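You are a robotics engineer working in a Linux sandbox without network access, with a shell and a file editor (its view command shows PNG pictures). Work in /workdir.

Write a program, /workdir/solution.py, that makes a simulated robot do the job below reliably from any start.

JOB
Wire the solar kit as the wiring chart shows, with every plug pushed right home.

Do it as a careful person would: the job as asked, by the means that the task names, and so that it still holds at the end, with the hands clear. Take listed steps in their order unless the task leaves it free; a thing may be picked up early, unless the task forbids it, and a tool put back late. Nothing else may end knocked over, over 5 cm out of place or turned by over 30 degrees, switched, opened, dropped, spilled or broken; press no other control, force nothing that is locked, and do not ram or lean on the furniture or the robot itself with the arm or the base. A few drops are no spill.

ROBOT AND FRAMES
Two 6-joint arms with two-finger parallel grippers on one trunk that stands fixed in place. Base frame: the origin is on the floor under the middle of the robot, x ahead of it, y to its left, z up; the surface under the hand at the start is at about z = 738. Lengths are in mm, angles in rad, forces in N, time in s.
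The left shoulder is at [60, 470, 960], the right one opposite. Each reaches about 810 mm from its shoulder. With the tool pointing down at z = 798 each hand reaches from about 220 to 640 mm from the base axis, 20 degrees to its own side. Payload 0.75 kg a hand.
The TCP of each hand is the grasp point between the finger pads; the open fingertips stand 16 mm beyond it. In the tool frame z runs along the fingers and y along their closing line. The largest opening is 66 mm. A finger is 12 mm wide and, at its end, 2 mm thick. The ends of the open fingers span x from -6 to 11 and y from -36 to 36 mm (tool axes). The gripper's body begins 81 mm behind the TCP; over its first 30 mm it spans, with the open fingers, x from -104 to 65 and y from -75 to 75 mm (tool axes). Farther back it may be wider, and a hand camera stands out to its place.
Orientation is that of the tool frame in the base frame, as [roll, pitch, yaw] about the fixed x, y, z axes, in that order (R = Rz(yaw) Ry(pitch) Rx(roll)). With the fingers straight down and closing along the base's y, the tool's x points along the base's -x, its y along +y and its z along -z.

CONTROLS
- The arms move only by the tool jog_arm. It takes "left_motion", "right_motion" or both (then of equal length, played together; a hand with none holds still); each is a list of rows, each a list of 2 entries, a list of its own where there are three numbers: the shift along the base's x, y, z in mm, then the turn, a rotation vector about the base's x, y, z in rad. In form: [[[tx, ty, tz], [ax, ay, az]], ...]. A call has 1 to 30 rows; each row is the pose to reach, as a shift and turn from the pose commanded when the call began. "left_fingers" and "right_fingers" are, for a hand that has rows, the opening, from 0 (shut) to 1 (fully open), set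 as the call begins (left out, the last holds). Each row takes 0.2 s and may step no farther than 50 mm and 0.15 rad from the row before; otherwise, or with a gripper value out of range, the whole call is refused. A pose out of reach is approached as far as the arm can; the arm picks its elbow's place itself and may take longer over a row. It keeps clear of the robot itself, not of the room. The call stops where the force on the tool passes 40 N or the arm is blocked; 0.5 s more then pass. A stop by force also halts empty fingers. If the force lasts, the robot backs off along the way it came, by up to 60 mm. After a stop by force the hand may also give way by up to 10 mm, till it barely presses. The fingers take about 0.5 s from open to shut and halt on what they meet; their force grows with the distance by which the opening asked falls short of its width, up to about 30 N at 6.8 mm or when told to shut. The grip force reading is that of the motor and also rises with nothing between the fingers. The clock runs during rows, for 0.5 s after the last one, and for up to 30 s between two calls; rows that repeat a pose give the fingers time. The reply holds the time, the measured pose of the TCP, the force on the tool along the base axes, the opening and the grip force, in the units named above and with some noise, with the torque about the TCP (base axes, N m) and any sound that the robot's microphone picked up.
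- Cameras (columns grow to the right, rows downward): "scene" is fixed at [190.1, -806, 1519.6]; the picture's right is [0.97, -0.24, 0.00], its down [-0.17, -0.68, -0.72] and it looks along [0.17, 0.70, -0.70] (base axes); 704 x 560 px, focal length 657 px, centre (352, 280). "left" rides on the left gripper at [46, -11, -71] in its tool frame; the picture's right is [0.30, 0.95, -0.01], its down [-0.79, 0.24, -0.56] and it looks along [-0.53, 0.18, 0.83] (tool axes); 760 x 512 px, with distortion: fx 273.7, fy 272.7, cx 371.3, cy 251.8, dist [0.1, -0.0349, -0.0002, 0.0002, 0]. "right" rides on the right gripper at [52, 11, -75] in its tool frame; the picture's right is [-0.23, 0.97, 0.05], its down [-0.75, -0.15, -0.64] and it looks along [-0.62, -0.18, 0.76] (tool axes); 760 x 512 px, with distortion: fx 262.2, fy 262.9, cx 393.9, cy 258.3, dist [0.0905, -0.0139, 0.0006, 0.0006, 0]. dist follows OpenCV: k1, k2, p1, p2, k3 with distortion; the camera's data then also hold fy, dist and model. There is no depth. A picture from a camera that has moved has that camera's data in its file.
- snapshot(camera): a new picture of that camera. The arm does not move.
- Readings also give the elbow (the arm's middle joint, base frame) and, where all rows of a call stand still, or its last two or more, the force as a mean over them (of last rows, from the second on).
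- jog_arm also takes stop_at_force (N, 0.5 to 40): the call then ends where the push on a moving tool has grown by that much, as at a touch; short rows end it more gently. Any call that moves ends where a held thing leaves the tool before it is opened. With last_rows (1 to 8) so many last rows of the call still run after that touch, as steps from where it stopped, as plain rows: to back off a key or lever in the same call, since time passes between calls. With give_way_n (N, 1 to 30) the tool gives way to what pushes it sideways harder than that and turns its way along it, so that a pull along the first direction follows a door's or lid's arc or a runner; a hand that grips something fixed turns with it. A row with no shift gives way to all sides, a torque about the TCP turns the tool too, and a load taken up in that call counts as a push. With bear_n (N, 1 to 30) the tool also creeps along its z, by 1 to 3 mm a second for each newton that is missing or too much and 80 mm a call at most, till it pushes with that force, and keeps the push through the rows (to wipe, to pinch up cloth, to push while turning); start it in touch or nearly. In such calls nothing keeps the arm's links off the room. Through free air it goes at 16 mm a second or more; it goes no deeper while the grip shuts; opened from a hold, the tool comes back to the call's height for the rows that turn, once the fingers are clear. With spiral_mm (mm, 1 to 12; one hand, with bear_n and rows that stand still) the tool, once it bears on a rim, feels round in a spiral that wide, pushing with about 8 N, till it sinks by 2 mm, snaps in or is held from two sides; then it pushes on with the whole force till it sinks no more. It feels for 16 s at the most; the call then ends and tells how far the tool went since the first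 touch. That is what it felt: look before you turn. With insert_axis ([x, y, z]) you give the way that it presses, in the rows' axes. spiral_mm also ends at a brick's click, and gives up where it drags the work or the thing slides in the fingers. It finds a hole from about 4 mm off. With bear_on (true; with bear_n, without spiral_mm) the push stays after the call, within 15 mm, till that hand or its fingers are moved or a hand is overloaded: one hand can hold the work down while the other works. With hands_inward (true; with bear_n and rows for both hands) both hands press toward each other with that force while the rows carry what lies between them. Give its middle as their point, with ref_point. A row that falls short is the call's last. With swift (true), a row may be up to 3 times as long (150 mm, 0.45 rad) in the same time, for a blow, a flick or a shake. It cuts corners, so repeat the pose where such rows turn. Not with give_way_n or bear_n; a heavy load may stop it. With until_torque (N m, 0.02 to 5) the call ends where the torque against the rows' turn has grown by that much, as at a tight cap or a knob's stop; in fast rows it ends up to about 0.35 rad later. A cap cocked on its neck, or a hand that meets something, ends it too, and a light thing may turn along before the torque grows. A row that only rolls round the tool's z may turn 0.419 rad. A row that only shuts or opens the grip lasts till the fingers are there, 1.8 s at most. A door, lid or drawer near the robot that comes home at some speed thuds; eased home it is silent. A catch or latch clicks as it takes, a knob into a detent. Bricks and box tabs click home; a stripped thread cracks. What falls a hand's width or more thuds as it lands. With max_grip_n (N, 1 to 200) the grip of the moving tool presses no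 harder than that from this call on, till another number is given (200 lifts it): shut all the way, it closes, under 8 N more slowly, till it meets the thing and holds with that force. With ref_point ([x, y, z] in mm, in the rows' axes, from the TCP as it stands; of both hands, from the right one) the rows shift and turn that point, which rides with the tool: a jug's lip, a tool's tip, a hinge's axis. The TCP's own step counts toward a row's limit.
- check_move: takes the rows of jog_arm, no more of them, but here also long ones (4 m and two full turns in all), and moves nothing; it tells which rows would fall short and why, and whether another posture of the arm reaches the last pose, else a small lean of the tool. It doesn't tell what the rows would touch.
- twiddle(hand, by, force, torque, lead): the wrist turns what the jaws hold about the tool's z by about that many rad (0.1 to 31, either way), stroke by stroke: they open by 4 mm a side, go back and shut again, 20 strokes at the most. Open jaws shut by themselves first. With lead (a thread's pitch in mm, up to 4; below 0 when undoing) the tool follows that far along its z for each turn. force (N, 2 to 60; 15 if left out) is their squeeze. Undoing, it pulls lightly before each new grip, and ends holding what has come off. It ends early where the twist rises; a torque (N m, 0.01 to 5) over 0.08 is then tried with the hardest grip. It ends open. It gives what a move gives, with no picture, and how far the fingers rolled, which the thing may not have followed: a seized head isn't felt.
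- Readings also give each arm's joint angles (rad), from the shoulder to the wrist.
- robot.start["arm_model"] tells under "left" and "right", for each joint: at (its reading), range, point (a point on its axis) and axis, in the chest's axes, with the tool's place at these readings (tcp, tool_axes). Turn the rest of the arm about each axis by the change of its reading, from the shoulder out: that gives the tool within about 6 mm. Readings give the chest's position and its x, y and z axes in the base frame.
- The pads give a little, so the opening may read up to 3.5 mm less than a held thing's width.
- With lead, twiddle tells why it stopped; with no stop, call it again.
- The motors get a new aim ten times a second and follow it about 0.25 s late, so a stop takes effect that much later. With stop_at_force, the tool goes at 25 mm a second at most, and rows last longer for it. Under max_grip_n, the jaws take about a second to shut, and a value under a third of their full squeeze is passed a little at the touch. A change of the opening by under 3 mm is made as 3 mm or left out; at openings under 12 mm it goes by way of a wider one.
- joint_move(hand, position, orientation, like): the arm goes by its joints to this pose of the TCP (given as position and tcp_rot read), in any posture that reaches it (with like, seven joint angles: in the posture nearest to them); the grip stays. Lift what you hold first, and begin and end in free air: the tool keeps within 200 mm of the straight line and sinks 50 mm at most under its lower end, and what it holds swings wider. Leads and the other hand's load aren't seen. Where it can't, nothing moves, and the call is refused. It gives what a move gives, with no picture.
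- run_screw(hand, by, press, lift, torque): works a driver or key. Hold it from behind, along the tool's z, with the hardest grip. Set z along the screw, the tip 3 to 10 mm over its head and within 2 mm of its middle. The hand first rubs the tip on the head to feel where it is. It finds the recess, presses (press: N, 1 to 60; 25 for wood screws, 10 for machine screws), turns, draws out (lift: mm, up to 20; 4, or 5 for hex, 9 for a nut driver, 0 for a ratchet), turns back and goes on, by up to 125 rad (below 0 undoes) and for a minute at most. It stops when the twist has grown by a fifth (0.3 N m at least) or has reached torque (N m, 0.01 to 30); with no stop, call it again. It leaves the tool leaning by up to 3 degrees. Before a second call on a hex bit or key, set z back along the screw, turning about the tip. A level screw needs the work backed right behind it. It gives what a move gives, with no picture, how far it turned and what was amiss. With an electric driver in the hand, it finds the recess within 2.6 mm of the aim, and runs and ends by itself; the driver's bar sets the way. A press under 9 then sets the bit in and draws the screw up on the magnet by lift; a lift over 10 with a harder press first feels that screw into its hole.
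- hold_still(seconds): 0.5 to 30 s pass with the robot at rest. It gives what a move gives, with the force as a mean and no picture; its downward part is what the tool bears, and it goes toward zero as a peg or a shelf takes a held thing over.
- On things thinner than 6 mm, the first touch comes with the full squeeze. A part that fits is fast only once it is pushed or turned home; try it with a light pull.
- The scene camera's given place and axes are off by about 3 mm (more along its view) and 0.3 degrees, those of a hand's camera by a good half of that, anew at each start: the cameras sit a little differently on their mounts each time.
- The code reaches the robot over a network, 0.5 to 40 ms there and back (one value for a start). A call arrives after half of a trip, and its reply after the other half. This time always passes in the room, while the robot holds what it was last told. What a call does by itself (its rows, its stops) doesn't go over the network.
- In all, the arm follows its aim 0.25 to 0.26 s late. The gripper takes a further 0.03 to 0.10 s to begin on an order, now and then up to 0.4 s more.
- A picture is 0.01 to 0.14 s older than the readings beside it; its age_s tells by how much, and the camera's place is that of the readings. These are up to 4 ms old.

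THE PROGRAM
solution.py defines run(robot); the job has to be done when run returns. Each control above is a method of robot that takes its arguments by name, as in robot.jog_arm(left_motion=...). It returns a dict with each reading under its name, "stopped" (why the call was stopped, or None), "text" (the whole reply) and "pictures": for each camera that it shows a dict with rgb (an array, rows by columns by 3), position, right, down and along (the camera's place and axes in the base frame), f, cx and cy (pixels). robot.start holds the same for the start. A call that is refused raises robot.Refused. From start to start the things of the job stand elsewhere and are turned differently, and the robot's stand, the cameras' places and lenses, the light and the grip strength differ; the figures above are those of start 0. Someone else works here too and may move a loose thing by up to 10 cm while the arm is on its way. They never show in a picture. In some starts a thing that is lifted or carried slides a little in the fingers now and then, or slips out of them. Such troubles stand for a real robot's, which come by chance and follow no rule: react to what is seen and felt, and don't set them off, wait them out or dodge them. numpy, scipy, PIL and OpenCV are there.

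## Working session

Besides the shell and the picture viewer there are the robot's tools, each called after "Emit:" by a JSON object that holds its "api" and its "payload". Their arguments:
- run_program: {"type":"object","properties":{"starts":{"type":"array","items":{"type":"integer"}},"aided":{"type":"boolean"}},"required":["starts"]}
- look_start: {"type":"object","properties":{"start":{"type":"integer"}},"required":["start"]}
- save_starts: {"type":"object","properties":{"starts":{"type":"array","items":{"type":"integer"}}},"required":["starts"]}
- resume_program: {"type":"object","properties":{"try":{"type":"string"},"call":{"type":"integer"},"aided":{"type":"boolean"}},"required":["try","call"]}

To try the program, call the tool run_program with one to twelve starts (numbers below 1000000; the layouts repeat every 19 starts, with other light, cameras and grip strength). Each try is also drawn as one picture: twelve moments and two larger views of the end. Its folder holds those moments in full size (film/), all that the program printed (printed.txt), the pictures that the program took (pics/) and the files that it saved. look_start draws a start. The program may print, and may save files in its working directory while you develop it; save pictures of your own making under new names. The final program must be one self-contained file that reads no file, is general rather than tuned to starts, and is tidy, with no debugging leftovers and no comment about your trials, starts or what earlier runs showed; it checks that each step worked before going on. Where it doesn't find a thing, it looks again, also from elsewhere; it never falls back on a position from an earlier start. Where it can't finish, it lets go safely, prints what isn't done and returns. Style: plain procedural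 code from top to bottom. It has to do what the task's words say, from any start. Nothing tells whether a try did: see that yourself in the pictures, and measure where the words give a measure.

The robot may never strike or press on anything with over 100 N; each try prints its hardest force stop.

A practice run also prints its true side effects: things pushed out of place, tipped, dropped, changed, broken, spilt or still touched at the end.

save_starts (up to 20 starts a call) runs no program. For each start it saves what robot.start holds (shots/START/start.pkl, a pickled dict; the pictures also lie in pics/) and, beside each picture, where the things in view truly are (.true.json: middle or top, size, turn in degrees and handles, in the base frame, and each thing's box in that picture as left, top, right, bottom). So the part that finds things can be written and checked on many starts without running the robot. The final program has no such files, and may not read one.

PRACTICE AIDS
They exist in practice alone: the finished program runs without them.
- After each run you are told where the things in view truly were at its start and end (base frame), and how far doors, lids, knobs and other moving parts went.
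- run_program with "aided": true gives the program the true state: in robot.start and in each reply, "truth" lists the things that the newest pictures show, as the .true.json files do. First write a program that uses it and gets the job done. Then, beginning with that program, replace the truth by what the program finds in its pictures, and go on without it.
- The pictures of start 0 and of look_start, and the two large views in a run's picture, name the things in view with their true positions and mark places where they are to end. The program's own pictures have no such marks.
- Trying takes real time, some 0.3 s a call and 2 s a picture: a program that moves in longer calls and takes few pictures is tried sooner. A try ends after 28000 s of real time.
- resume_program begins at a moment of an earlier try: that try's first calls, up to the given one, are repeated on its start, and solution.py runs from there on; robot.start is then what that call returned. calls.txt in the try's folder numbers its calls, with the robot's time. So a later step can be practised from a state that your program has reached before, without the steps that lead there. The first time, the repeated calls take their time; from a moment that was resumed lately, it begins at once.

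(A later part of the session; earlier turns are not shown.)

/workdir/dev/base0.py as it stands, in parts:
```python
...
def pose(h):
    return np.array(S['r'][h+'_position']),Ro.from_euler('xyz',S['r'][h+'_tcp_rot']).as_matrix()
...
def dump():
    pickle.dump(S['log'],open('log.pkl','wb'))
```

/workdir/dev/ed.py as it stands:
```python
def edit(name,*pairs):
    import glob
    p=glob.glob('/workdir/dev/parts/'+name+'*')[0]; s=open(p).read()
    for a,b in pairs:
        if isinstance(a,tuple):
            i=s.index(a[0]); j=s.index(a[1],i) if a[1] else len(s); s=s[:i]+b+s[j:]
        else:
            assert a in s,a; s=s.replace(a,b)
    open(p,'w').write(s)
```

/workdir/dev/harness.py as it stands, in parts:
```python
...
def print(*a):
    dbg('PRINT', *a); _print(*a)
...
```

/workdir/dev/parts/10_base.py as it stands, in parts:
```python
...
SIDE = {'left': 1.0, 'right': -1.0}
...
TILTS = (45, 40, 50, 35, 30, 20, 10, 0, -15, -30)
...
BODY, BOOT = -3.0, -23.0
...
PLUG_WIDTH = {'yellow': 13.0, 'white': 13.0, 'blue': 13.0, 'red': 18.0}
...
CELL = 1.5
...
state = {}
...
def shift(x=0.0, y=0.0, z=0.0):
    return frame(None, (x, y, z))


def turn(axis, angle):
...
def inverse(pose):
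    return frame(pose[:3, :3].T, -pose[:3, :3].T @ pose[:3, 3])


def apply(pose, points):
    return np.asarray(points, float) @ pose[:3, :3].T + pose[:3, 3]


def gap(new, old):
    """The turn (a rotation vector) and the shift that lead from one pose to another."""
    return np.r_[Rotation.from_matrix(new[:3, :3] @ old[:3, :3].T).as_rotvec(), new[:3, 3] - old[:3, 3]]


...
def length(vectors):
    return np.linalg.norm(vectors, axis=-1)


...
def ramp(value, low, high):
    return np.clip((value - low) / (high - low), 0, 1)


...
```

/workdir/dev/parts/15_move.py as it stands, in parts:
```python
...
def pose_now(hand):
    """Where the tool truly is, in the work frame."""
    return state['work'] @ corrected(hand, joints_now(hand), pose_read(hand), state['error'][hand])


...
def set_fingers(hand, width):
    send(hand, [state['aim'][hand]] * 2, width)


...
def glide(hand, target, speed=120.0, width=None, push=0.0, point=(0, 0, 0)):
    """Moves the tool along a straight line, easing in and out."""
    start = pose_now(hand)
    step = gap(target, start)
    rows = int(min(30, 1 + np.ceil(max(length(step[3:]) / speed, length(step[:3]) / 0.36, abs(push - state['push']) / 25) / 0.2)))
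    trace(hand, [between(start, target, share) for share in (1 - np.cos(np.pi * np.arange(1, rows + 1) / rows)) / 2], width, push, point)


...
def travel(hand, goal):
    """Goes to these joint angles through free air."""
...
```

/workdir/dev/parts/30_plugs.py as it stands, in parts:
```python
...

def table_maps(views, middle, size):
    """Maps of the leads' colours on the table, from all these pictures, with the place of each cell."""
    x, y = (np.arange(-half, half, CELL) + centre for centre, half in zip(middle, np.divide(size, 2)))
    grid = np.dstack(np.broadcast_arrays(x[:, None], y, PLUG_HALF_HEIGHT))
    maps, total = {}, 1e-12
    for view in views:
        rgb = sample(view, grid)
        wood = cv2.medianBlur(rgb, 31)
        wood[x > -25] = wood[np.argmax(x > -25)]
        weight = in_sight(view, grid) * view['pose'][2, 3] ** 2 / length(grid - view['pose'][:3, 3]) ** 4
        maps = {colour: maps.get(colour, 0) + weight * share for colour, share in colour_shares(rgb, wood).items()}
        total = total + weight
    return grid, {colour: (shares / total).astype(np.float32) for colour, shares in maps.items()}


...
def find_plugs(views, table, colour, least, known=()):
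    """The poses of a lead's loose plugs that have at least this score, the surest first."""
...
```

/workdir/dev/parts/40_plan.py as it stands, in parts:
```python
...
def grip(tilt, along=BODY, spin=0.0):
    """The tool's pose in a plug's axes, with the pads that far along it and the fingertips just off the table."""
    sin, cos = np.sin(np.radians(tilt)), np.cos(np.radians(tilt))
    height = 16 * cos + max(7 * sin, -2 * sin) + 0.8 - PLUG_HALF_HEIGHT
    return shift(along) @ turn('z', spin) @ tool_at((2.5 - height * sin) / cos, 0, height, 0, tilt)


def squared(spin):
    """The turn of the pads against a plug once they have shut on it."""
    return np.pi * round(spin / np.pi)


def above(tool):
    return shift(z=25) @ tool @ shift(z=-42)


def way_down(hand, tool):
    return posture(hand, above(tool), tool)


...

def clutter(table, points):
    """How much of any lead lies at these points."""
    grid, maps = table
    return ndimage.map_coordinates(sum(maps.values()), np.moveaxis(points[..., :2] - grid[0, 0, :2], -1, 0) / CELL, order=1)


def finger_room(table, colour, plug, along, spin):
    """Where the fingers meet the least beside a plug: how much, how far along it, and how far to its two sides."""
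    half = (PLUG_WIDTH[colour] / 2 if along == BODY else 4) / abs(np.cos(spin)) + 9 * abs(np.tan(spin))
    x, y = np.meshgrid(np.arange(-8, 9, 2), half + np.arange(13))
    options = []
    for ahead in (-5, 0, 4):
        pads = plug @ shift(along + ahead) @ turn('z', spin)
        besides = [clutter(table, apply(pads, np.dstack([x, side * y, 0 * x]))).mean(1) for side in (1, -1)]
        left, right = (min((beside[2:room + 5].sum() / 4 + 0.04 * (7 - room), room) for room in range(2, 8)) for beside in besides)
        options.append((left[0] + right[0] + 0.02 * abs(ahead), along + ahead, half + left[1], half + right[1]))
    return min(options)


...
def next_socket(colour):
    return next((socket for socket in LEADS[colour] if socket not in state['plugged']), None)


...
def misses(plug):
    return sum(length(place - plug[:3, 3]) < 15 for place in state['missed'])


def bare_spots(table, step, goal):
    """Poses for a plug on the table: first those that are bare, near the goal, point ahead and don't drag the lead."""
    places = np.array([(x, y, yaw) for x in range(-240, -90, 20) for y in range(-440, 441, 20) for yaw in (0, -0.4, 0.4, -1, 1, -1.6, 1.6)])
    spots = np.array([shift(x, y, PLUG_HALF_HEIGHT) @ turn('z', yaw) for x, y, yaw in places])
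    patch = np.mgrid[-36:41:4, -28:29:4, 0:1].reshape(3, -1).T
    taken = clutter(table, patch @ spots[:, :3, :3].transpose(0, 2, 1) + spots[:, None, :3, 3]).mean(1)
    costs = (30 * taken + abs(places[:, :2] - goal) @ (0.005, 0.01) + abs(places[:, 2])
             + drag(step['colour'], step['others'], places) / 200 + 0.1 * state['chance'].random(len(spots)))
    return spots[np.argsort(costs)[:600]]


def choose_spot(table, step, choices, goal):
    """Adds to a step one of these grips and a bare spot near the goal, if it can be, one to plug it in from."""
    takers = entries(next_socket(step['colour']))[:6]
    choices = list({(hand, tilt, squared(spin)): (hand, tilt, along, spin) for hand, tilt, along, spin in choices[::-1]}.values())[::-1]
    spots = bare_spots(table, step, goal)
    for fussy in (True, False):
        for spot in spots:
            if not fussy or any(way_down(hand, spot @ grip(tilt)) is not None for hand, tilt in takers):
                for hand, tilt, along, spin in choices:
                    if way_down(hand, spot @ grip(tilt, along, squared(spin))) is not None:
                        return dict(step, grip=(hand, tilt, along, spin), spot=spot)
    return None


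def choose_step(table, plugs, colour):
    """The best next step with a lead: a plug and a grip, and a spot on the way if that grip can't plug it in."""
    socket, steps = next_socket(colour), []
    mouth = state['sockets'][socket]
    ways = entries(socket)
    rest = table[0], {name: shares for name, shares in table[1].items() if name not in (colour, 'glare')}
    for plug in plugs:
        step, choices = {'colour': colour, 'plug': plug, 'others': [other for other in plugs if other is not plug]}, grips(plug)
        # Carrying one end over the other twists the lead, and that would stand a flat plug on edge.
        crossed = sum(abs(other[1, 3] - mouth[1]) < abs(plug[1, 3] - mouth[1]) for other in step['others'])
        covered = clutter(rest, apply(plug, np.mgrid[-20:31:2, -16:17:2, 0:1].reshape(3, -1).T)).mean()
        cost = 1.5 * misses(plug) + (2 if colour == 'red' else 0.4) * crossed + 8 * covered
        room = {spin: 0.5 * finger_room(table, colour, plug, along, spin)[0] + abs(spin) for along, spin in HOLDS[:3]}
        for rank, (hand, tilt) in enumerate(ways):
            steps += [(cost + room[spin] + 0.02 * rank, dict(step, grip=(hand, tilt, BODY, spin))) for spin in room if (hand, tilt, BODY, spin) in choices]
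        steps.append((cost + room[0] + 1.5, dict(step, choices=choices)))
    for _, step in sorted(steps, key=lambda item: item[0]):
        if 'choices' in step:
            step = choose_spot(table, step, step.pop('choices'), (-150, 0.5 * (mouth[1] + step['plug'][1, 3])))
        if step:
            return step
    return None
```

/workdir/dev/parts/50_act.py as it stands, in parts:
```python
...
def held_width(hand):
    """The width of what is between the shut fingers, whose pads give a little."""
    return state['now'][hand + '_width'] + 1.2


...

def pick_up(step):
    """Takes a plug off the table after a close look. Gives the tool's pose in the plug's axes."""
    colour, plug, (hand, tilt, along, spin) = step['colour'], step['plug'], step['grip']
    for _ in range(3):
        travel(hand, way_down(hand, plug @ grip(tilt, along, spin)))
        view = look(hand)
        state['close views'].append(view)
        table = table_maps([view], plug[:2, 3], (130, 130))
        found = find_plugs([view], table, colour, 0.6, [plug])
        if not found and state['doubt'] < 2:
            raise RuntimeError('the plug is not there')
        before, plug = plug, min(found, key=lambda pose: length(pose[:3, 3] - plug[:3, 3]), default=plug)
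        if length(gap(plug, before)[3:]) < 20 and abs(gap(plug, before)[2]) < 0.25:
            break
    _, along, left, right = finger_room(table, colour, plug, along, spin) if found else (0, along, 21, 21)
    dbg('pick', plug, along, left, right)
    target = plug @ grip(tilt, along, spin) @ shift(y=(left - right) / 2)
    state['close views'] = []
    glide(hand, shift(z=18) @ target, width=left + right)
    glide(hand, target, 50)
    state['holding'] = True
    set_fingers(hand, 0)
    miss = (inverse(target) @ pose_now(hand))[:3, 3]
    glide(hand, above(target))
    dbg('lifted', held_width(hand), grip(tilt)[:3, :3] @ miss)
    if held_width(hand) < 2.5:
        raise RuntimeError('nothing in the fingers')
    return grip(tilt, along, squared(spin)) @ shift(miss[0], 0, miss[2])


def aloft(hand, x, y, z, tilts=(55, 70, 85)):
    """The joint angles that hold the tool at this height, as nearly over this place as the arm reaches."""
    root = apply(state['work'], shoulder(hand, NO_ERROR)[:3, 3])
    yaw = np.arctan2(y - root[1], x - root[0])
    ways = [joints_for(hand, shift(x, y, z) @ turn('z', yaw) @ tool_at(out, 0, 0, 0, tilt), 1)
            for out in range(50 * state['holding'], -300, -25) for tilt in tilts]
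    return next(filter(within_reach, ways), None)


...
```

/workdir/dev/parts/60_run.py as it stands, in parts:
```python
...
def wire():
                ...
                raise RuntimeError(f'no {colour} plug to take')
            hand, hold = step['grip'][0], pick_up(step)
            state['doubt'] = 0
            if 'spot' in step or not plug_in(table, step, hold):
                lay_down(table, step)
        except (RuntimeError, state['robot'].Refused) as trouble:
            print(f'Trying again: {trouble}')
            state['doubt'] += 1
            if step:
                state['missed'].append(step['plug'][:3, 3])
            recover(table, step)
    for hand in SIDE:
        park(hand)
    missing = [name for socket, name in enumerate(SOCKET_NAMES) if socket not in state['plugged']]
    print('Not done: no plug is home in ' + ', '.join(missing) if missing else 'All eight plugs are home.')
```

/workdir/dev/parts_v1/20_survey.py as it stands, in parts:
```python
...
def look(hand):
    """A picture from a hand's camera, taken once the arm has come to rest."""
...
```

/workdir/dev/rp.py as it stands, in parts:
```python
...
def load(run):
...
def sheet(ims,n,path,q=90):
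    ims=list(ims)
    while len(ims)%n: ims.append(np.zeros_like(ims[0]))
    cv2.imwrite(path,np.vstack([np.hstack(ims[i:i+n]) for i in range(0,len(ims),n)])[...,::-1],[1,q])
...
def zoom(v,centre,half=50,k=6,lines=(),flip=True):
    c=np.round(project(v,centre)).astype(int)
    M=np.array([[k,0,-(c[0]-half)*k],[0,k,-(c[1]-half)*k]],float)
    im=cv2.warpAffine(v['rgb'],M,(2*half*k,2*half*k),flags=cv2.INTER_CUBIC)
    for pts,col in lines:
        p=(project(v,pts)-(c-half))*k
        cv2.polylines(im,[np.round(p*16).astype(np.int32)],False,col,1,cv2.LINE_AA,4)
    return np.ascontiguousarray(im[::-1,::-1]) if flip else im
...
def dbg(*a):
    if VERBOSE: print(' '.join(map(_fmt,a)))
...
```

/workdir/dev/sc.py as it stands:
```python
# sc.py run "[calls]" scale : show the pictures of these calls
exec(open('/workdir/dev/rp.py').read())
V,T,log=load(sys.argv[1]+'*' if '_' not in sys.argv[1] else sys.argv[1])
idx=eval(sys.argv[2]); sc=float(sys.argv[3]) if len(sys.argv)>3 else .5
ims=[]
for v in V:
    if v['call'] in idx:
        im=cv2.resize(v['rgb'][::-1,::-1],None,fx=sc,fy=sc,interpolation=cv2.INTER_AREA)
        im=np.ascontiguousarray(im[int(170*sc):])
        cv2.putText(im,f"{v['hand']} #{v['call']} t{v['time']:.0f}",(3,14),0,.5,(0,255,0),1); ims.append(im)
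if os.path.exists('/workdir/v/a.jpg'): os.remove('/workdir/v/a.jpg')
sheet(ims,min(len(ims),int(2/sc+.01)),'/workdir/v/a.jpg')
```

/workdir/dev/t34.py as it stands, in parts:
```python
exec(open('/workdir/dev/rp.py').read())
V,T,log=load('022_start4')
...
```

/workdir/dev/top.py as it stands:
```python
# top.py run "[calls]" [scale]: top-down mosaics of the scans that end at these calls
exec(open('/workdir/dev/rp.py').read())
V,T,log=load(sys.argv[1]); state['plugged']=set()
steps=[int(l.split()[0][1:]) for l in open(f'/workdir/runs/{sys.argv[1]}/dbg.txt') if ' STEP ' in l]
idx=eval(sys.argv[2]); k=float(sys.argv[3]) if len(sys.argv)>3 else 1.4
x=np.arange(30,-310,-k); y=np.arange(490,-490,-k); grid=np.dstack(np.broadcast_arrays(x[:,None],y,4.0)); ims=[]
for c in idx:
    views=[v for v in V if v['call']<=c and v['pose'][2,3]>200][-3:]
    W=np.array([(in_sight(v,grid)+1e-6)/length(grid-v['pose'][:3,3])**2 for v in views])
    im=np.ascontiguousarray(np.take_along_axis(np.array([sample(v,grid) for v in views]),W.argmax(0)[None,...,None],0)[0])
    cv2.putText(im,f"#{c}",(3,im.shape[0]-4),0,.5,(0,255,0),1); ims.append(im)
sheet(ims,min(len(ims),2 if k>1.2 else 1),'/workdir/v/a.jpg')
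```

```bash
cd /workdir && grep -E "^#(209|2[1-7][0-9]|38[3-9]|39[0-9]|4[0-3][0-9]|66[4-9]|6[78][0-9]) " runs/023_start101/dbg.txt | grep -v "guess\|checkp" | sed -E 's/ t[0-9]+//' | cut -c1-110; python3 dev/sc.py 023_start101 "[209,230,383,408,444,469,664,687,343]" 0.6
```

```text
#209 in hand [0.44 0.44 0.44 0.46 0.35] [0.7 6.5 3.1 1.0 1.0 0.7] 0.92
#212 poke [0.0 8.0] [-9.1 -4.2 5.5] [-8.6 -4.6 2.1]
#215 poke [0.0 0.0] [-11.4 0.5 -1.5] [-8.2 2.3 -3.5]
#218 poke [-1.2 1.7] [-11.9 -1.7 0.7] [-7.7 0.0 -1.3]
#220 push 9 [29.5 20.4 1.4] [-7.4 4.6 1.1]
#230 in hand [0.45 0.41 0.46 0.42 0.36] [0.6 2.2 0.4 2.5 1.8 2.7] 1.00
#233 poke [0.0 8.0] [-2.5 1.0 6.6] [14.8 9.5 7.7]
#234 deeper 19.12
#235 deeper 19.74
#236 deeper 21.13
#239 poke [0.0 0.0] [17.6 -0.0 -1.8] [22.0 0.9 -2.3]
#243 poke [-0.4 1.6] [17.4 0.5 -0.2] [22.3 1.0 -0.8]
#247 poke [-1.4 2.8] [17.4 -0.2 1.1] [22.3 0.7 -0.1]
#251 poke [-2.5 3.8] [17.4 -2.5 2.9] [22.4 -2.0 2.3]
#255 poke [-2.5 1.4] [18.4 -1.9 0.7] [22.4 -0.5 -0.8]
#259 poke [-1.1 4.6] [17.0 -2.0 2.9] [22.6 0.5 2.0]
#263 poke [-3.6 1.3] [18.2 -4.2 0.7] [22.7 -2.5 -0.3]
#267 poke [-2.8 -1.1] [17.4 -2.7 -1.5] [22.8 0.5 -3.4]
#271 poke [0.2 3.6] [16.6 0.8 2.8] [22.7 1.6 2.0]
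#275 poke [-3.9 -1.1] [18.0 -3.1 -1.3] [23.1 -2.7 -2.9]
#276 push 9 [2.1 -2.9 -2.9] [-12.8 4.5 1.2]
#277 push 13 [2.8 -2.6 -1.5] [-13.5 5.4 1.1]
#278 push 17 [5.3 -3.2 -0.7] [-16.4 5.0 0.4]
#279 push 20 [8.4 -3.6 -0.3] [-18.2 4.3 1.0]
#383 in hand [0.67 0.71 0.52 0.68 0.47] [-1.4 -12.8 -1.2 3.4 0.3 -1.1] 1.00
#386 poke [0.0 8.0] [-3.0 -0.3 7.1] [0.0 0.3 5.4]
#389 poke [0.0 0.0] [-4.3 0.2 -1.3] [1.5 -0.6 -1.6]
#391 push 9 [4.9 0.1 0.3] [-7.2 1.0 -1.9]
#392 push 13 [6.4 -0.0 1.0] [-13.7 -0.7 -0.2]
#393 push 17 [9.2 -0.1 2.3] [-12.8 1.0 -1.3]
#394 push 20 [13.0 0.1 2.1] [-13.0 0.9 -3.7]
#395 push 23 [17.7 0.1 2.1] [-14.6 2.4 -9.5]
#396 push 26 [19.0 -0.4 1.8] [-20.2 -0.1 -9.4]
#397 push 28 [19.2 -0.2 2.0] [-27.2 -1.9 -5.3]
#408 in hand [0.68 0.68 0.55 0.65 0.50] [-0.0 -9.5 0.5 -3.1 -0.7 -6.2] 1.00
#411 poke [0.0 8.0] [-2.9 0.6 6.5] [4.9 -2.2 8.3]
#412 deeper 4.99
#415 poke [0.0 0.0] [1.6 0.1 -1.2] [6.7 -1.1 -0.6]
#417 push 9 [6.0 -0.7 0.8] [-7.0 0.4 -1.6]
#418 push 13 [7.1 -0.8 0.4] [-12.6 -1.0 -0.6]
#419 push 17 [7.3 -0.6 0.7] [-15.5 -0.9 0.2]
#420 push 20 [7.5 -0.5 1.1] [-22.7 -3.4 1.8]
#421 push 23 [7.6 -0.4 1.4] [-28.7 -6.2 2.5]
#422 push 26 [7.4 -0.4 1.7] [-26.3 -3.8 -4.3]
#423 push 28 [7.4 -0.4 2.0] [-27.2 -2.6 -2.7]
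#430 TEXT [heard: thud stopped in row 7 (right hand): the held thing left the tool; the commanded pose is now 
#430 PRINT Trying again: stopped in row 7 (right hand): the held thing left the tool; the commanded pose is no
#664 in hand [0.76 0.75 0.63 0.74 0.61] [-1.1 1.4 0.5 -0.9 0.2 0.4] 0.98
#667 poke [0.0 8.0] [-3.9 1.5 7.0] [1.6 -0.4 7.5]
#670 poke [0.0 0.0] [-1.8 1.1 -0.9] [4.1 0.4 -0.3]
#671 push 9 [4.4 0.6 -0.2] [-3.4 3.3 -2.9]
#672 push 13 [6.0 0.4 -0.5] [-5.6 5.3 -3.6]
#673 push 17 [7.3 0.5 -0.2] [-16.2 -0.2 0.1]
#674 push 20 [8.1 0.4 -0.1] [-19.0 0.6 -0.3]
#675 push 23 [9.5 0.5 1.6] [-19.5 1.1 0.2]
#676 push 26 [12.1 0.6 1.8] [-19.4 3.6 -1.4]
#677 push 28 [15.5 0.2 1.8] [-19.7 4.2 -1.6]
#687 in hand [0.71 0.69 0.64 0.60 0.56] [0.1 1.7 0.4 -5.1 -0.4 -0.7] 0.95
```

View /workdir/v/a.jpg

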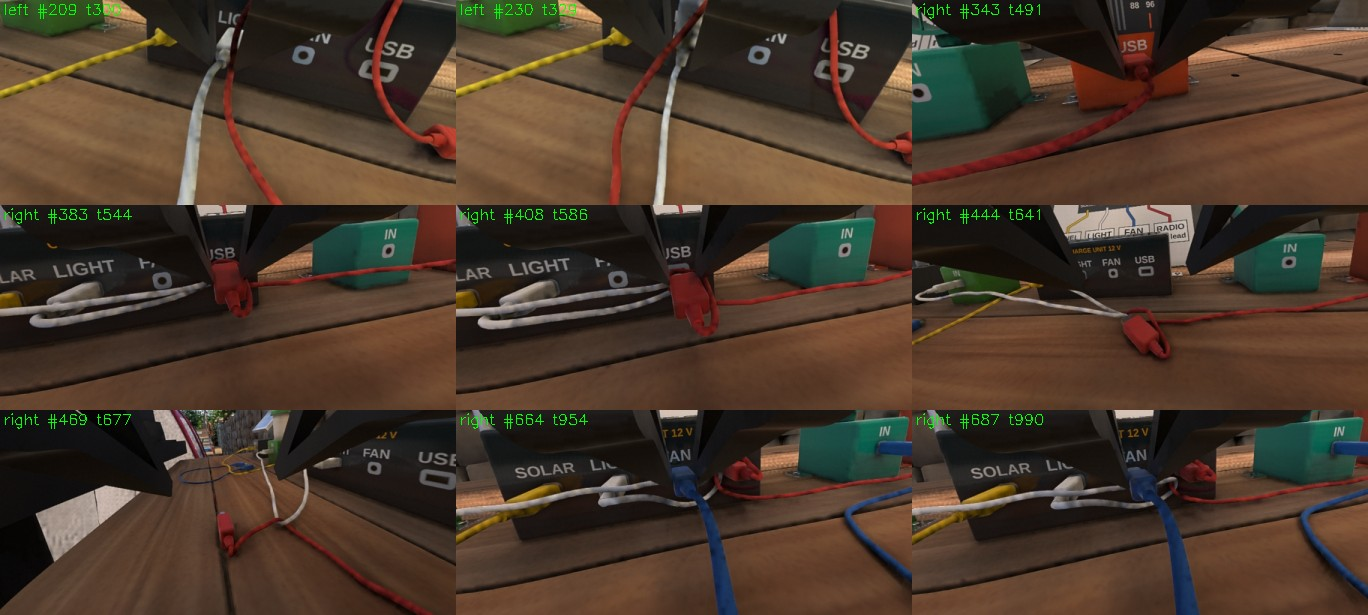

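```bash
cd /workdir && python3 dev/top.py 023_start101 "[129,146,163,199]" 1.45; cp v/a.jpg v/b.jpg; python3 dev/top.py 023_start105 "[153,177,206,262,481,602]" 1.45; python3 -c "
import cv2,numpy as np
cv2.imwrite('v/b.jpg',np.vstack([cv2.imread('v/b.jpg'),cv2.imread('v/a.jpg')]))"; python3 dev/sc.py 023_start105 "[193,264,324,416,538,604]" 0.6; cp v/a.jpg v/c.jpg; python3 dev/sc.py 023_start101 "[201,577,601]" 0.6;  python3 -c "
import cv2,numpy as np
cv2.imwrite('v/a.jpg',np.vstack([cv2.imread('v/c.jpg'),cv2.imread('v/a.jpg')]))"
```

```text
(no output)
```

View /workdir/v/b.jpg

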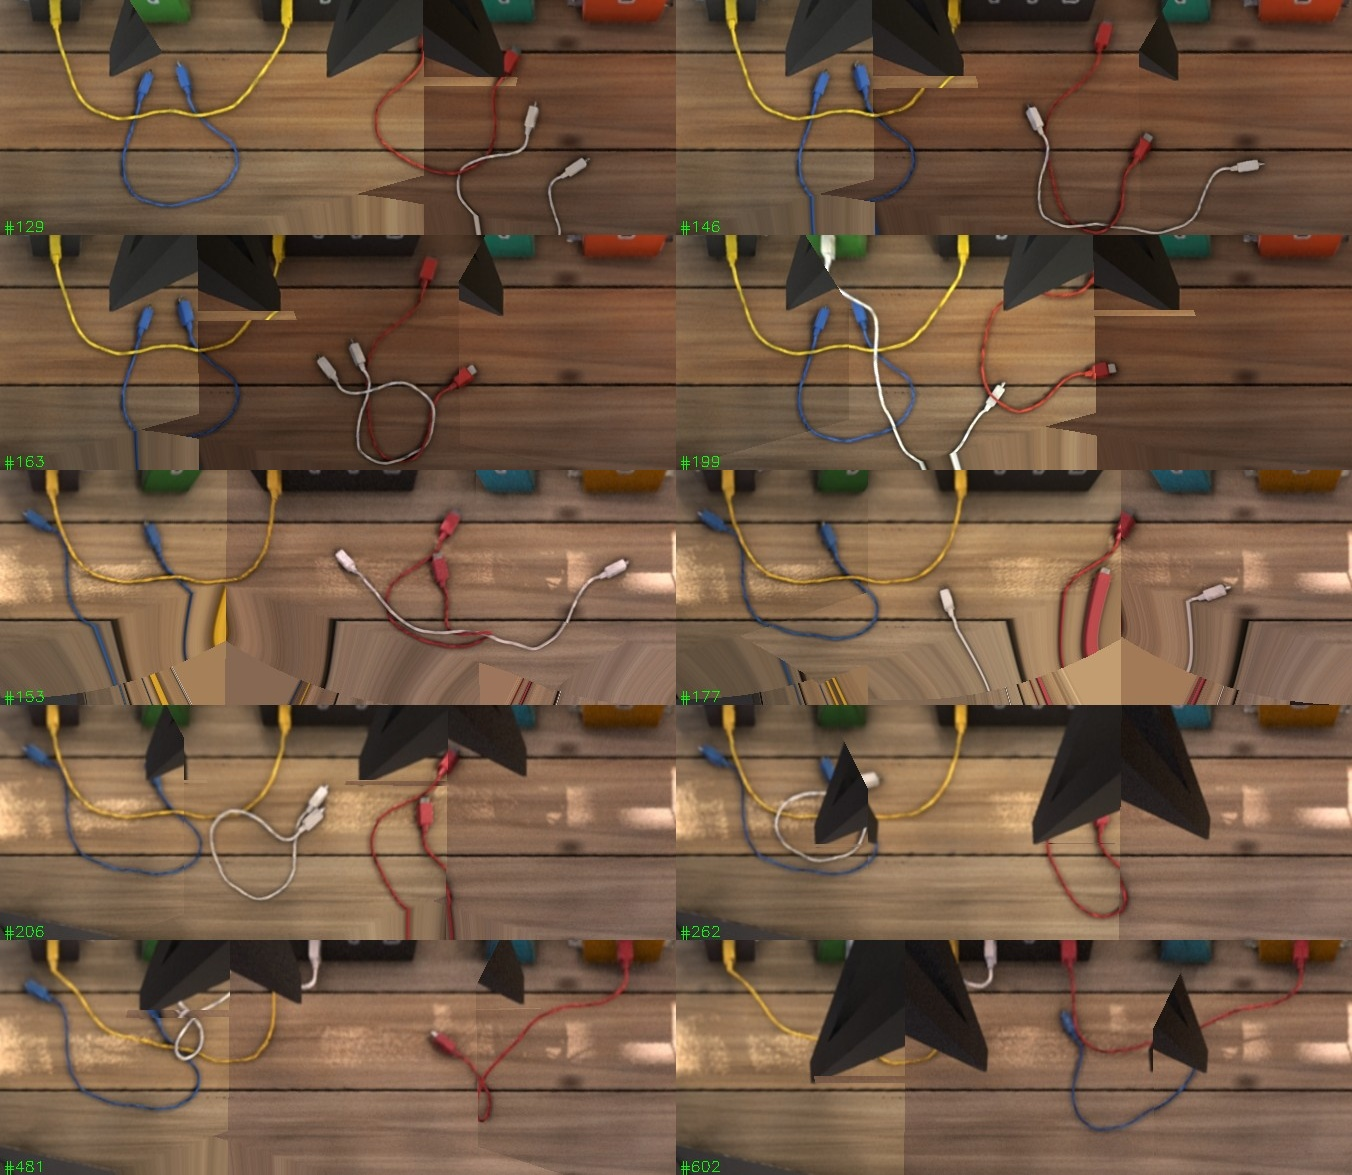

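View /workdir/v/a.jpg

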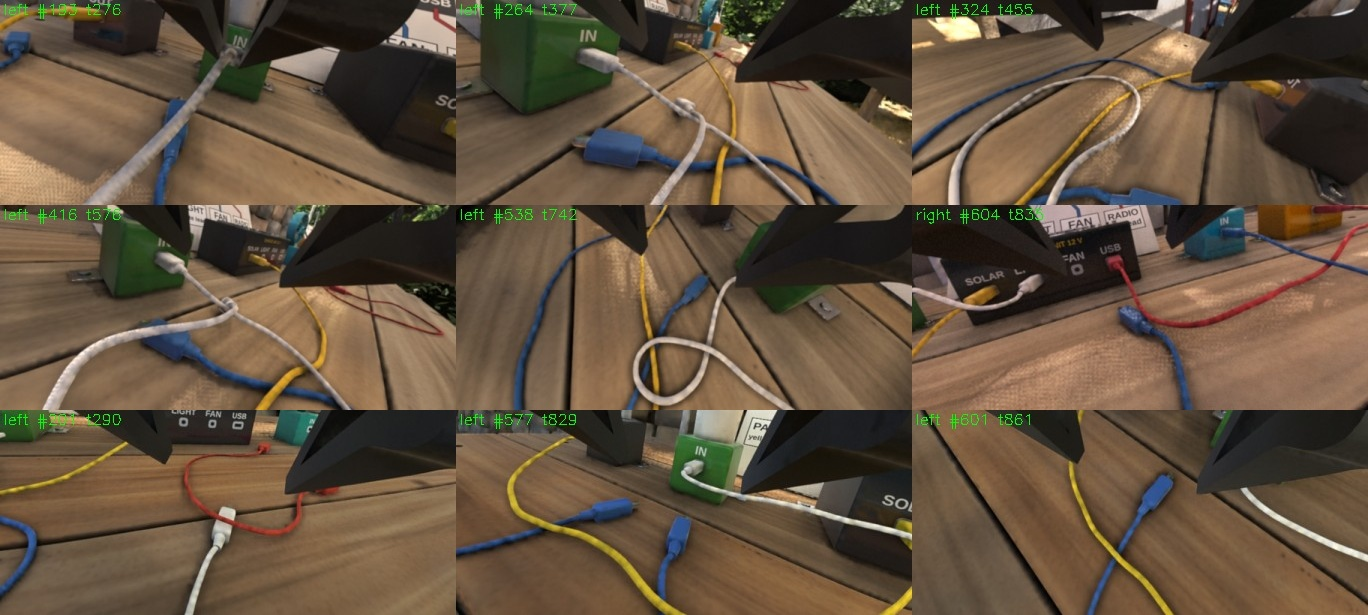

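```bash
cd /workdir && cat > dev/picks.py <<'E'
# collects the close views of all picks
exec(open('/workdir/dev/rp.py').read())
import re
out=pickle.load(open('/workdir/dev/picks.pkl','rb')) if os.path.exists('/workdir/dev/picks.pkl') else []
for d in sorted(glob.glob('/workdir/runs/'+sys.argv[1])):
    run=os.path.basename(d)
    if any(o['run']==run for o in out): continue
    V,T,log=load(run); pts=pickle.load(open(d+'/points.pkl','rb'))
    for l in open(d+'/dbg.txt'):
        w=l.split()
        if len(w)<3 or w[0][0]!='#': continue
        c=int(w[0][1:])
        if w[2]=='checkpoint': cp=c
        if w[2]=='STEP' and 'colour' in l: colour=re.search(r'colour:(\w+)',l).group(1); g=re.search(r'grip:\[(.*?)\]',l).group(1).split(); sc=c
        if w[2]=='pick':
            P=[float(x) for x in re.search(r'\((\S+) (\S+) (\S+)°',l).groups()]
            out.append(dict(run=run,call=c,scan=(cp,sc),colour=colour,grip=g,plug=shift(P[0],P[1],5.7)@turn('z',np.radians(P[2])),view=[v for v in V if v['call']==c][0],plugged=pts[cp]['plugged'],sockets=state['sockets']))
pickle.dump(out,open('/workdir/dev/picks.pkl','wb')); print(len(out))
E
python3 dev/picks.py '02[123]_*'; cat > dev/t35.py <<'E'
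exec(open('/workdir/dev/rp.py').read())
D=pickle.load(open('/workdir/dev/picks.pkl','rb')); R=[]
for o in D:
    if float(o['grip'][2])!=BODY: continue
    state.update(plugged=o['plugged'],sockets=o['sockets']); P=o['plug']; c=o['colour']
    grid,maps=table_maps([o['view']],P[:2,3],(130,130))
    half=PLUG_WIDTH[c]/2
    x,y=np.meshgrid(np.arange(-16,17,2),half+np.arange(2,10))
    m=[]
    for names in ([k for k in maps if k not in (c,'glare')],[c],['glare']):
        t=grid,{k:maps[k] for k in names}
        m.append(max(clutter(t,apply(P,np.dstack([x,s*y,0*x]))).mean() for s in (1,-1)))
    R.append((m,o))
print(np.percentile([m for m,o in R],[50,75,90,95,100],axis=0))
R.sort(key=lambda r:-max(r[0][0],r[0][1]*.7,r[0][2]*.7)); ims=[]
for m,o in R[:28]:
    im=zoom(o['view'],o['plug'][:3,3],48,2); cv2.putText(im,f"{o['run'][1:3]}_{o['run'][9:]} #{o['call']}",(2,12),0,.45,(0,255,0),1); cv2.putText(im,o['colour'][0]+' %.2f %.2f %.2f'%tuple(m),(2,186),0,.5,(0,255,255),1); ims.append(im)
sheet(ims,7,'/workdir/v/a.jpg')
E
python3 dev/t35.py
```

```text
160
[[0.   0.01 0.  ]
 [0.06 0.02 0.  ]
 [0.22 0.11 0.  ]
 [0.31 0.17 0.02]
 [0.55 0.43 0.14]]
```

View /workdir/v/a.jpg

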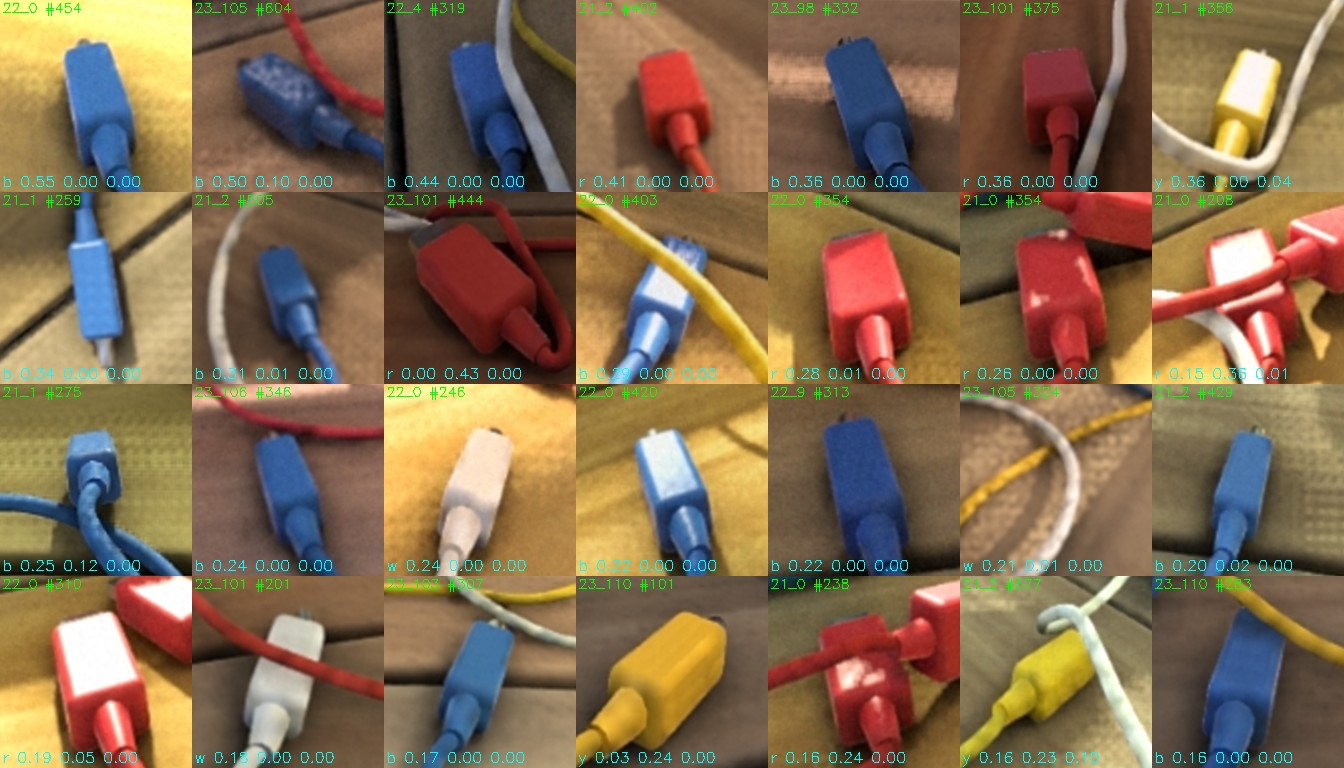

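```bash
cd /workdir && cp -r dev/parts dev/parts_v2 && python3 - <<'E'
exec(open('dev/ed.py').read())
edit('30',('''        wood = cv2.medianBlur(rgb, 31)
''','''        wood = bare_wood(rgb)
'''),
('def table_maps(','''def bare_wood(rgb):
    """A map of the table without the leads: the medians of its brightness and of its tint round each cell."""
    tint = np.clip(128 + 100 * np.log((rgb + 8.0) / (rgb[..., 1:2] + 8.0)), 0, 255).round().astype(np.uint8)
    return np.float32((cv2.medianBlur(rgb, 31)[..., 1:2] + 8.0) * np.exp((cv2.medianBlur(tint, 37) - 128.0) / 100) - 8)


def table_maps('''))
E
python3 dev/t35.py
```

```text
[[0.   0.01 0.  ]
 [0.01 0.04 0.  ]
 [0.16 0.12 0.  ]
 [0.26 0.21 0.02]
 [0.55 0.49 0.14]]
```

View /workdir/v/a.jpg

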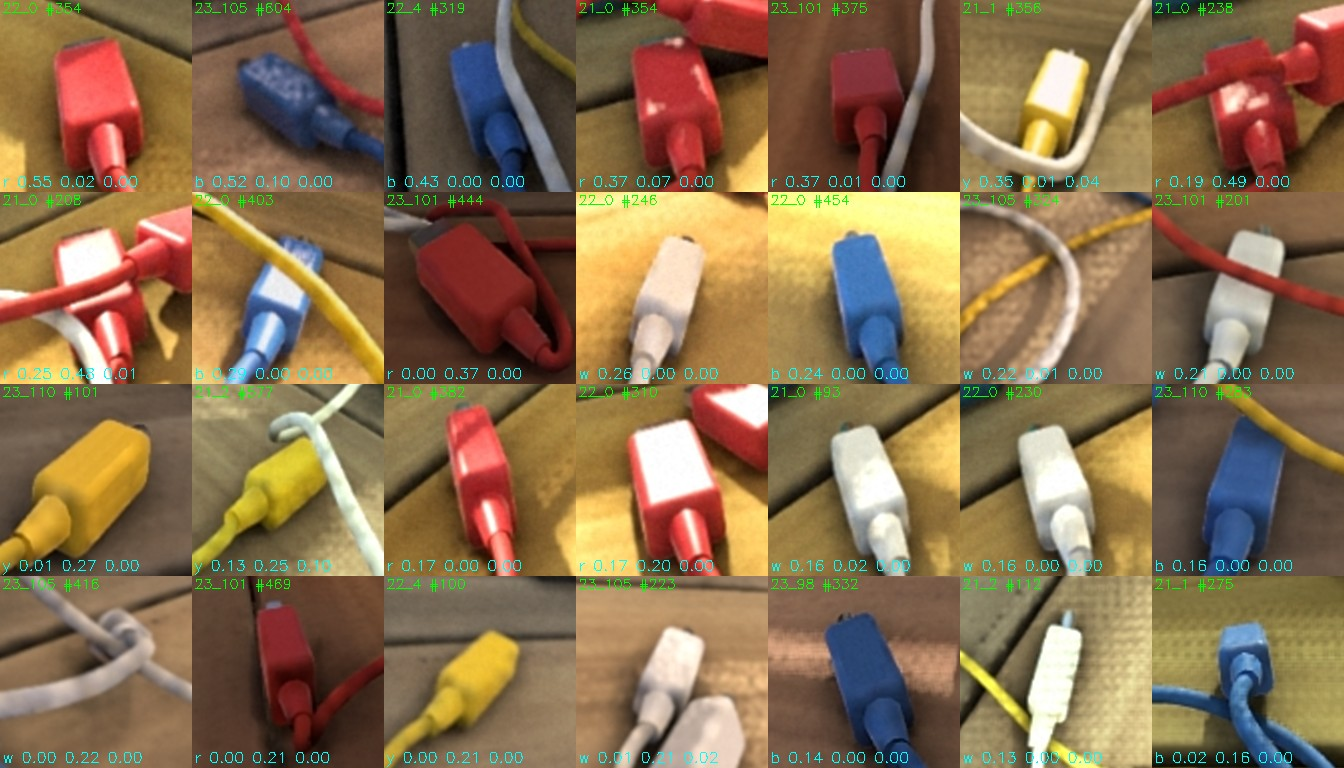

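```bash
cd /workdir && cat > dev/st.py <<'E'
# st.py GLOB : compact statistics
import sys,glob,re,numpy as np
L={};PK=[];PS=[]
for d in sorted(glob.glob('/workdir/runs/'+sys.argv[1])):
    out=[];land=None;pk=0;ps=0
    for l in open(d+'/dbg.txt'):
        w=l.split()
        if len(w)<3 or w[0][0]!='#': continue
        if w[2]=='STEP' and 'colour' in l:
            c=re.search(r'colour:(\w+)',l).group(1); P=[float(x) for x in re.search(r'plug:\((\S+) (\S+) (\S+)°',l).groups()]
            out.append(' '+c[0]+('>' if 'spot' in l else '')); pk=0
            if land: L.setdefault(c,[]).append((land[0],land[1],P[0]-land[0],P[1]-land[1],P[2])); land=None
        if w[2]=='land': land=float(w[3]),float(w[4]); out.append('^')
        if w[2]=='TOW': out.append(f'[TOW{w[0]}]')
        if w[2]=='in':
            s=max(float(x.strip('[]')) for x in w[4:9]); p=float(w[10])
            if s<.45 or abs(p)>8: out.append(f'[ih{w[0]} {s} {p:.0f}°]')
        if w[2]=='lifted' and (abs(float(w[3])-(18 if c=='red' else 13))>2): out.append(f'[w{float(w[3]):.0f}]')
        if w[2]=='poke': pk+=1
        if w[2]=='push': ps=int(w[3]); out.append('[28]' if ps==28 else '')
        if w[2]=='TEXT':
            if 'snap' in l: out.append('+'+(f'{pk}' if pk>3 else '')); PK.append(pk); PS.append(ps)
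            for s in ('pop','thud'):
                if s in l: out.append(f'[{s}{w[0]}]')
            m=re.search(r'at (\d+) N',l)
            if m: out.append(f'[{m.group(1)}N{w[0]}]')
        if w[2]=='AGAIN': out.append('~')
        if w[2]=='PRINT': out.append(' OK' if 'All eight' in l else f"[{w[0]} {re.sub(r'Trying again: |stopped in row .*?: |; the comm.*','',' '.join(w[3:]))[:45]}]")
    print(d.split('/')[-1],''.join(out))
print('pokes',np.bincount(PK),'push',dict(zip(*map(np.ndarray.tolist,np.unique(PS,return_counts=True)))))
if len(sys.argv)>2:
    for c,a in L.items(): print(c,np.array(a,int).tolist())
E
python3 dev/st.py '023_*' 1
```

```text
023_start100  y^+ y+ w> w^+ w+ r+ r+ b> b> b^+ b+ OK
023_start101  y^+ y+ w> w> w^+ w w+ r+5 r[ih#383 0.71 -13°][28][ih#408 0.68 -10°][28][thud#430][#430 the held thing left the tool] r[thud#448][w7][#449 the arm was blocked (hand on something outsid] r[w12][pop#474] r+ r+ b> b>[w7] b^+ b[28]+4 OK
023_start102  y^+ y+ w> w^+ w+ r+ r+ b> b^+ b+ OK
023_start103  y^+ y>~ y+ w> w^+ w+ r+ r+ b> b^+ b+ OK
023_start105  y^+ y+ w> w> w^[ih#193 0.35 15°] w[#208 out of reach] w+ w[#264 the plug is not there][#289 no white plug to take] w[w4][#329 the arm was blocked][42N#330] w>[#350 out of reach][#389 no white plug to take] w+ r+ r[w12] r+ b>[w5] b^+ b[#609 the hand is held back][thud#611] b+ OK
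023_start106  y^+ y+ w> w^+ w+ r+ r+ b>[#270 out of reach] b>[w7] b^+ b+ OK
023_start110  y^+ y+ w> w^+ w+ r+ r+ b> b^+ b+ OK
023_start98  y^+ y+ w> w^+ w+ r+ r+ b>~ b^+ b+ OK
pokes [ 0  0 62  1  1  1] push {9: 24, 13: 33, 17: 8}
yellow [[-240, 120, 14, 30, -73], [-180, 100, 40, 64, -23], [-160, 140, -33, 18, -59], [-160, 120, 23, 57, -38], [-240, 120, 28, 36, -71], [-180, 100, 44, 43, -32], [-120, 120, 98, 58, -56], [-180, 120, 33, 8, -58]]
white [[-180, 60, 100, -14, -46], [-160, 60, -44, -31, -35], [-160, 60, 44, 12, -56], [-160, 80, 65, -6, -44], [-160, 40, 24, -3, -47], [-160, 80, 65, -32, -18], [-220, 60, 30, -16, -28], [-180, 100, 0, 23, -33]]
blue [[-180, -80, 11, -13, 42], [-100, -60, 17, 30, 21], [-180, -60, 86, 0, 34], [-180, -80, 33, -37, 46], [-180, -60, 88, -18, 25], [-140, -60, -14, -80, 13], [-160, -60, -9, -55, 34], [-160, -60, 63, 7, 40]]
```

```bash
cd /workdir && cat > dev/t35.py <<'E'
exec(open('/workdir/dev/rp.py').read())
D=pickle.load(open('/workdir/dev/picks.pkl','rb')); R=[]
TRUE={('105',604),('4',319),('101',375),('1',356),('0',208),('0',403),('105',324),('101',201),('2',277),('110',283),('2',112)}
for o in D:
    if float(o['grip'][2])!=BODY: continue
    state.update(plugged=o['plugged'],sockets=o['sockets']); P=o['plug']; c=o['colour']
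    grid,maps=table_maps([o['view']],P[:2,3],(130,130))
    x,y=np.meshgrid(np.arange(-16,17,2),PLUG_WIDTH[c]/2+np.arange(2,10))
    f=sum(maps[k] for k in maps if k not in (c,'glare'))
    th=lambda f,k:cv2.morphologyEx(f,cv2.MORPH_TOPHAT,np.ones((k,k)))
    m=[max(clutter((grid,{0:g}),apply(P,np.dstack([x,s*y,0*x]))).mean() for s in (1,-1)) for g in (f,ramp(f,.6,.95),th(f,8),ramp(th(f,8),.5,.9))]
    R.append((m,o))
R.sort(key=lambda r:-r[0][3])
for m,o in R[:20]: print(o['run'],o['call'],np.round(m,2),'T' if (o['run'][9:],o['call']) in TRUE else '')
E
python3 dev/t35.py
```

```text
023_start105 604 [0.52 0.47 0.52 0.48] T
022_start4 319 [0.43 0.42 0.43 0.42] T
023_start101 375 [0.37 0.34 0.37 0.34] T
021_start1 356 [0.35 0.31 0.35 0.32] T
022_start0 403 [0.29 0.26 0.29 0.26] T
021_start0 208 [0.25 0.21 0.25 0.22] T
023_start105 324 [0.22 0.21 0.22 0.21] T
023_start101 201 [0.21 0.19 0.21 0.2 ] T
021_start0 238 [0.19 0.15 0.19 0.17] 
023_start110 283 [0.16 0.15 0.16 0.16] T
021_start2 112 [0.13 0.12 0.13 0.12] T
021_start0 354 [0.37 0.24 0.24 0.11] 
021_start2 577 [0.13 0.1  0.13 0.11] 
022_start0 310 [0.17 0.09 0.17 0.11] 
021_start0 382 [0.17 0.07 0.17 0.11] 
021_start2 595 [0.11 0.1  0.11 0.1 ] 
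022_start0 354 [0.55 0.34 0.34 0.09] 
023_start110 188 [0.1  0.07 0.1  0.08] 
023_start101 541 [0.06 0.05 0.06 0.05] 
022_start0 246 [0.26 0.01 0.26 0.05] 
```

```bash
cd /workdir && python3 - <<'E'
exec(open('dev/ed.py').read())
edit('40',
(('def clutter(','def finger_room'),'''def read_map(grid, shares, points):
    return ndimage.map_coordinates(shares, np.moveaxis(points[..., :2] - grid[0, 0, :2], -1, 0) / CELL, order=1)


def clutter(table, points):
    """How much of any lead lies at these points."""
    return read_map(table[0], sum(table[1].values()), points)


def other_leads(table, colour, points):
    """How much of the other leads' cables lies at these points."""
    shares = sum(shares for name, shares in table[1].items() if name not in (colour, 'glare'))
    return read_map(table[0], ramp(cv2.morphologyEx(shares, cv2.MORPH_TOPHAT, np.ones((8, 8))), 0.5, 0.9), points)


def patch(behind, ahead, right, left):
    """Points all over a level rectangle."""
    return np.mgrid[behind:ahead:17j, right:left:17j, 0:1].reshape(3, -1).T


def crowded(table, colour, plug):
    """Tells whether another lead runs over this plug or close beside it, where the fingers would catch it."""
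    beside = patch(-16, 16, PLUG_WIDTH[colour] / 2 + 2, PLUG_WIDTH[colour] / 2 + 9)
    return any(other_leads(table, colour, apply(plug, beside * (1, side, 1))).mean() > 0.125 for side in (1, -1))


'''),
('''def bare_spots(table, step, goal):
    """Poses for a plug on the table: first those that are bare, near the goal, point ahead and don't drag the lead."""''',
'''def bare_spots(table, step, goal, room=28):
    """Poses for a plug on the table: first those that have room, are near the goal, point ahead and don't drag the lead."""'''),
('''    patch = np.mgrid[-36:41:4, -28:29:4, 0:1].reshape(3, -1).T
    taken = clutter(table, patch @ spots''','''    taken = clutter(table, patch(-room - 8, room + 12, -room, room) @ spots'''),
('''    rest = table[0], {name: shares for name, shares in table[1].items() if name not in (colour, 'glare')}
''',''),
("clutter(rest, apply(plug, np.mgrid[-20:31:2, -16:17:2, 0:1].reshape(3, -1).T)).mean()","other_leads(table, colour, apply(plug, patch(-20, 30, -16, 16))).mean()"),
('''        if step:
            return step
    return None
''','''        if step:
            dbg('STEP', {'': plugs}, {k: v for k, v in step.items() if k not in ('others', 'choices')})
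            return step
    dbg('STEP', {'': plugs}, {})
    raise RuntimeError(f'no {colour} plug to take')


def choose_tow(table, step):
    """A step that takes a lead at the first free place behind its plug, to draw the plug to a bare spot. None if there is none."""
    (grid, maps), colour, places = table, step['colour'], []
    place = step['plug'] @ shift(BOOT)
    for along in BOOT - 10 * np.arange(1, 13):
        share, bend = max((read_map(grid, maps[colour], apply(place @ turn('z', bend), patch(-14, -6, -2, 2))).mean() - 0.2 * abs(bend), bend)
                          for bend in np.linspace(-0.6, 0.6, 25))
        place = place @ turn('z', bend) @ shift(-10)
        if share > 0.45:
            places.append((other_leads(table, colour, apply(place, patch(-20, 20, -22, 22))).mean() - along / 2000, along, place))
    for _, along, place in sorted(places):
        plug = place @ shift(-along)
        choices = [(hand, tilt, along, spin) for tilt in sorted(TILTS, key=abs) for spin in (0, np.pi) for hand in SIDE
                   if way_down(hand, plug @ grip(tilt, along, spin)) is not None]
        tow = choose_spot(table, dict(step, plug=plug), choices, halfway(step))
        if tow:
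            dbg('TOW', {k: v for k, v in tow.items() if k not in ('others', 'choices')})
            return tow
    return None
'''),
("(-150, 0.5 * (mouth[1] + step['plug'][1, 3]))","halfway(step)"),
('''def choose_spot(''','''def halfway(step):
    return -150, (state['sockets'][next_socket(step['colour']), 1] + step['plug'][1, 3]) / 2


def choose_spot('''))
edit('50',
(('def pick_up(','def aloft'),'''def look_closely(table, step):
    """Brings the hand over a plug and looks. Gives the step, chosen anew if the plug lies otherwise, and a map for it."""
    colour = step['colour']
    for _ in range(3):
        before, (hand, *hold) = step['plug'], step['grip']
        travel(hand, way_down(hand, before @ grip(*hold)))
        state['close views'].append(look(hand))
        near = table_maps(state['close views'][-1:], before[:2, 3], (130, 130))
        found = find_plugs(state['close views'][-1:], near, colour, 0.6, [before])
        if not found and state['doubt'] >= 2:
            return step, table
        if not found:
            break
        plug = min(found, key=lambda pose: length(pose[:3, 3] - before[:3, 3]))
        if length(gap(plug, before)[3:]) < 20 and abs(gap(plug, before)[2]) < 0.25:
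            step = dict(step, plug=plug)
            tow = (crowded(near, colour, plug) or misses(plug) % 2) and choose_tow(table, step)
            if not tow:
                return step, near
            travel(tow['grip'][0], way_down(tow['grip'][0], tow['plug'] @ grip(*tow['grip'][1:])))
            return tow, table
        step = choose_step(table, [plug] + step['others'], colour)
    state['missed'].append(before[:3, 3])
    raise RuntimeError('the plug is not there')


def pick_up(table, step):
    """Takes up what lies under the hand. Gives the tool's pose in the plug's axes."""
    colour, plug, (hand, tilt, along, spin) = step['colour'], step['plug'], step['grip']
    least = 9 if along == BODY else 2.5
    _, along, left, right = finger_room(table, colour, plug, along, spin)
    dbg('pick', plug, along, left, right)
    target = plug @ grip(tilt, along, spin) @ shift(y=(left - right) / 2)
    state['close views'] = []
    glide(hand, shift(z=18) @ target, width=left + right)
    glide(hand, target, 50)
    state['holding'] = True
    set_fingers(hand, 0)
    miss = (inverse(target) @ pose_now(hand))[:3, 3]
    glide(hand, above(target))
    dbg('lifted', held_width(hand), grip(tilt)[:3, :3] @ miss)
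    if held_width(hand) < least:
        raise RuntimeError('the plug is not in the fingers')
    return grip(tilt, along, squared(spin)) @ shift(miss[0], 0, miss[2])


'''))
E
grep -n "park\|OTHER" dev/parts/*.py
```

```text
dev/parts/10_base.py:13:OTHER = {'left': 'right', 'right': 'left'}
dev/parts/60_run.py:47:def park(hand):
dev/parts/60_run.py:55:        for arm, y in ((hand, 60), (hand, 380), (OTHER[hand], 380)):
dev/parts/60_run.py:68:        park(OTHER[hand])
dev/parts/60_run.py:70:    park(hand)
dev/parts/60_run.py:131:        park(hand)
```

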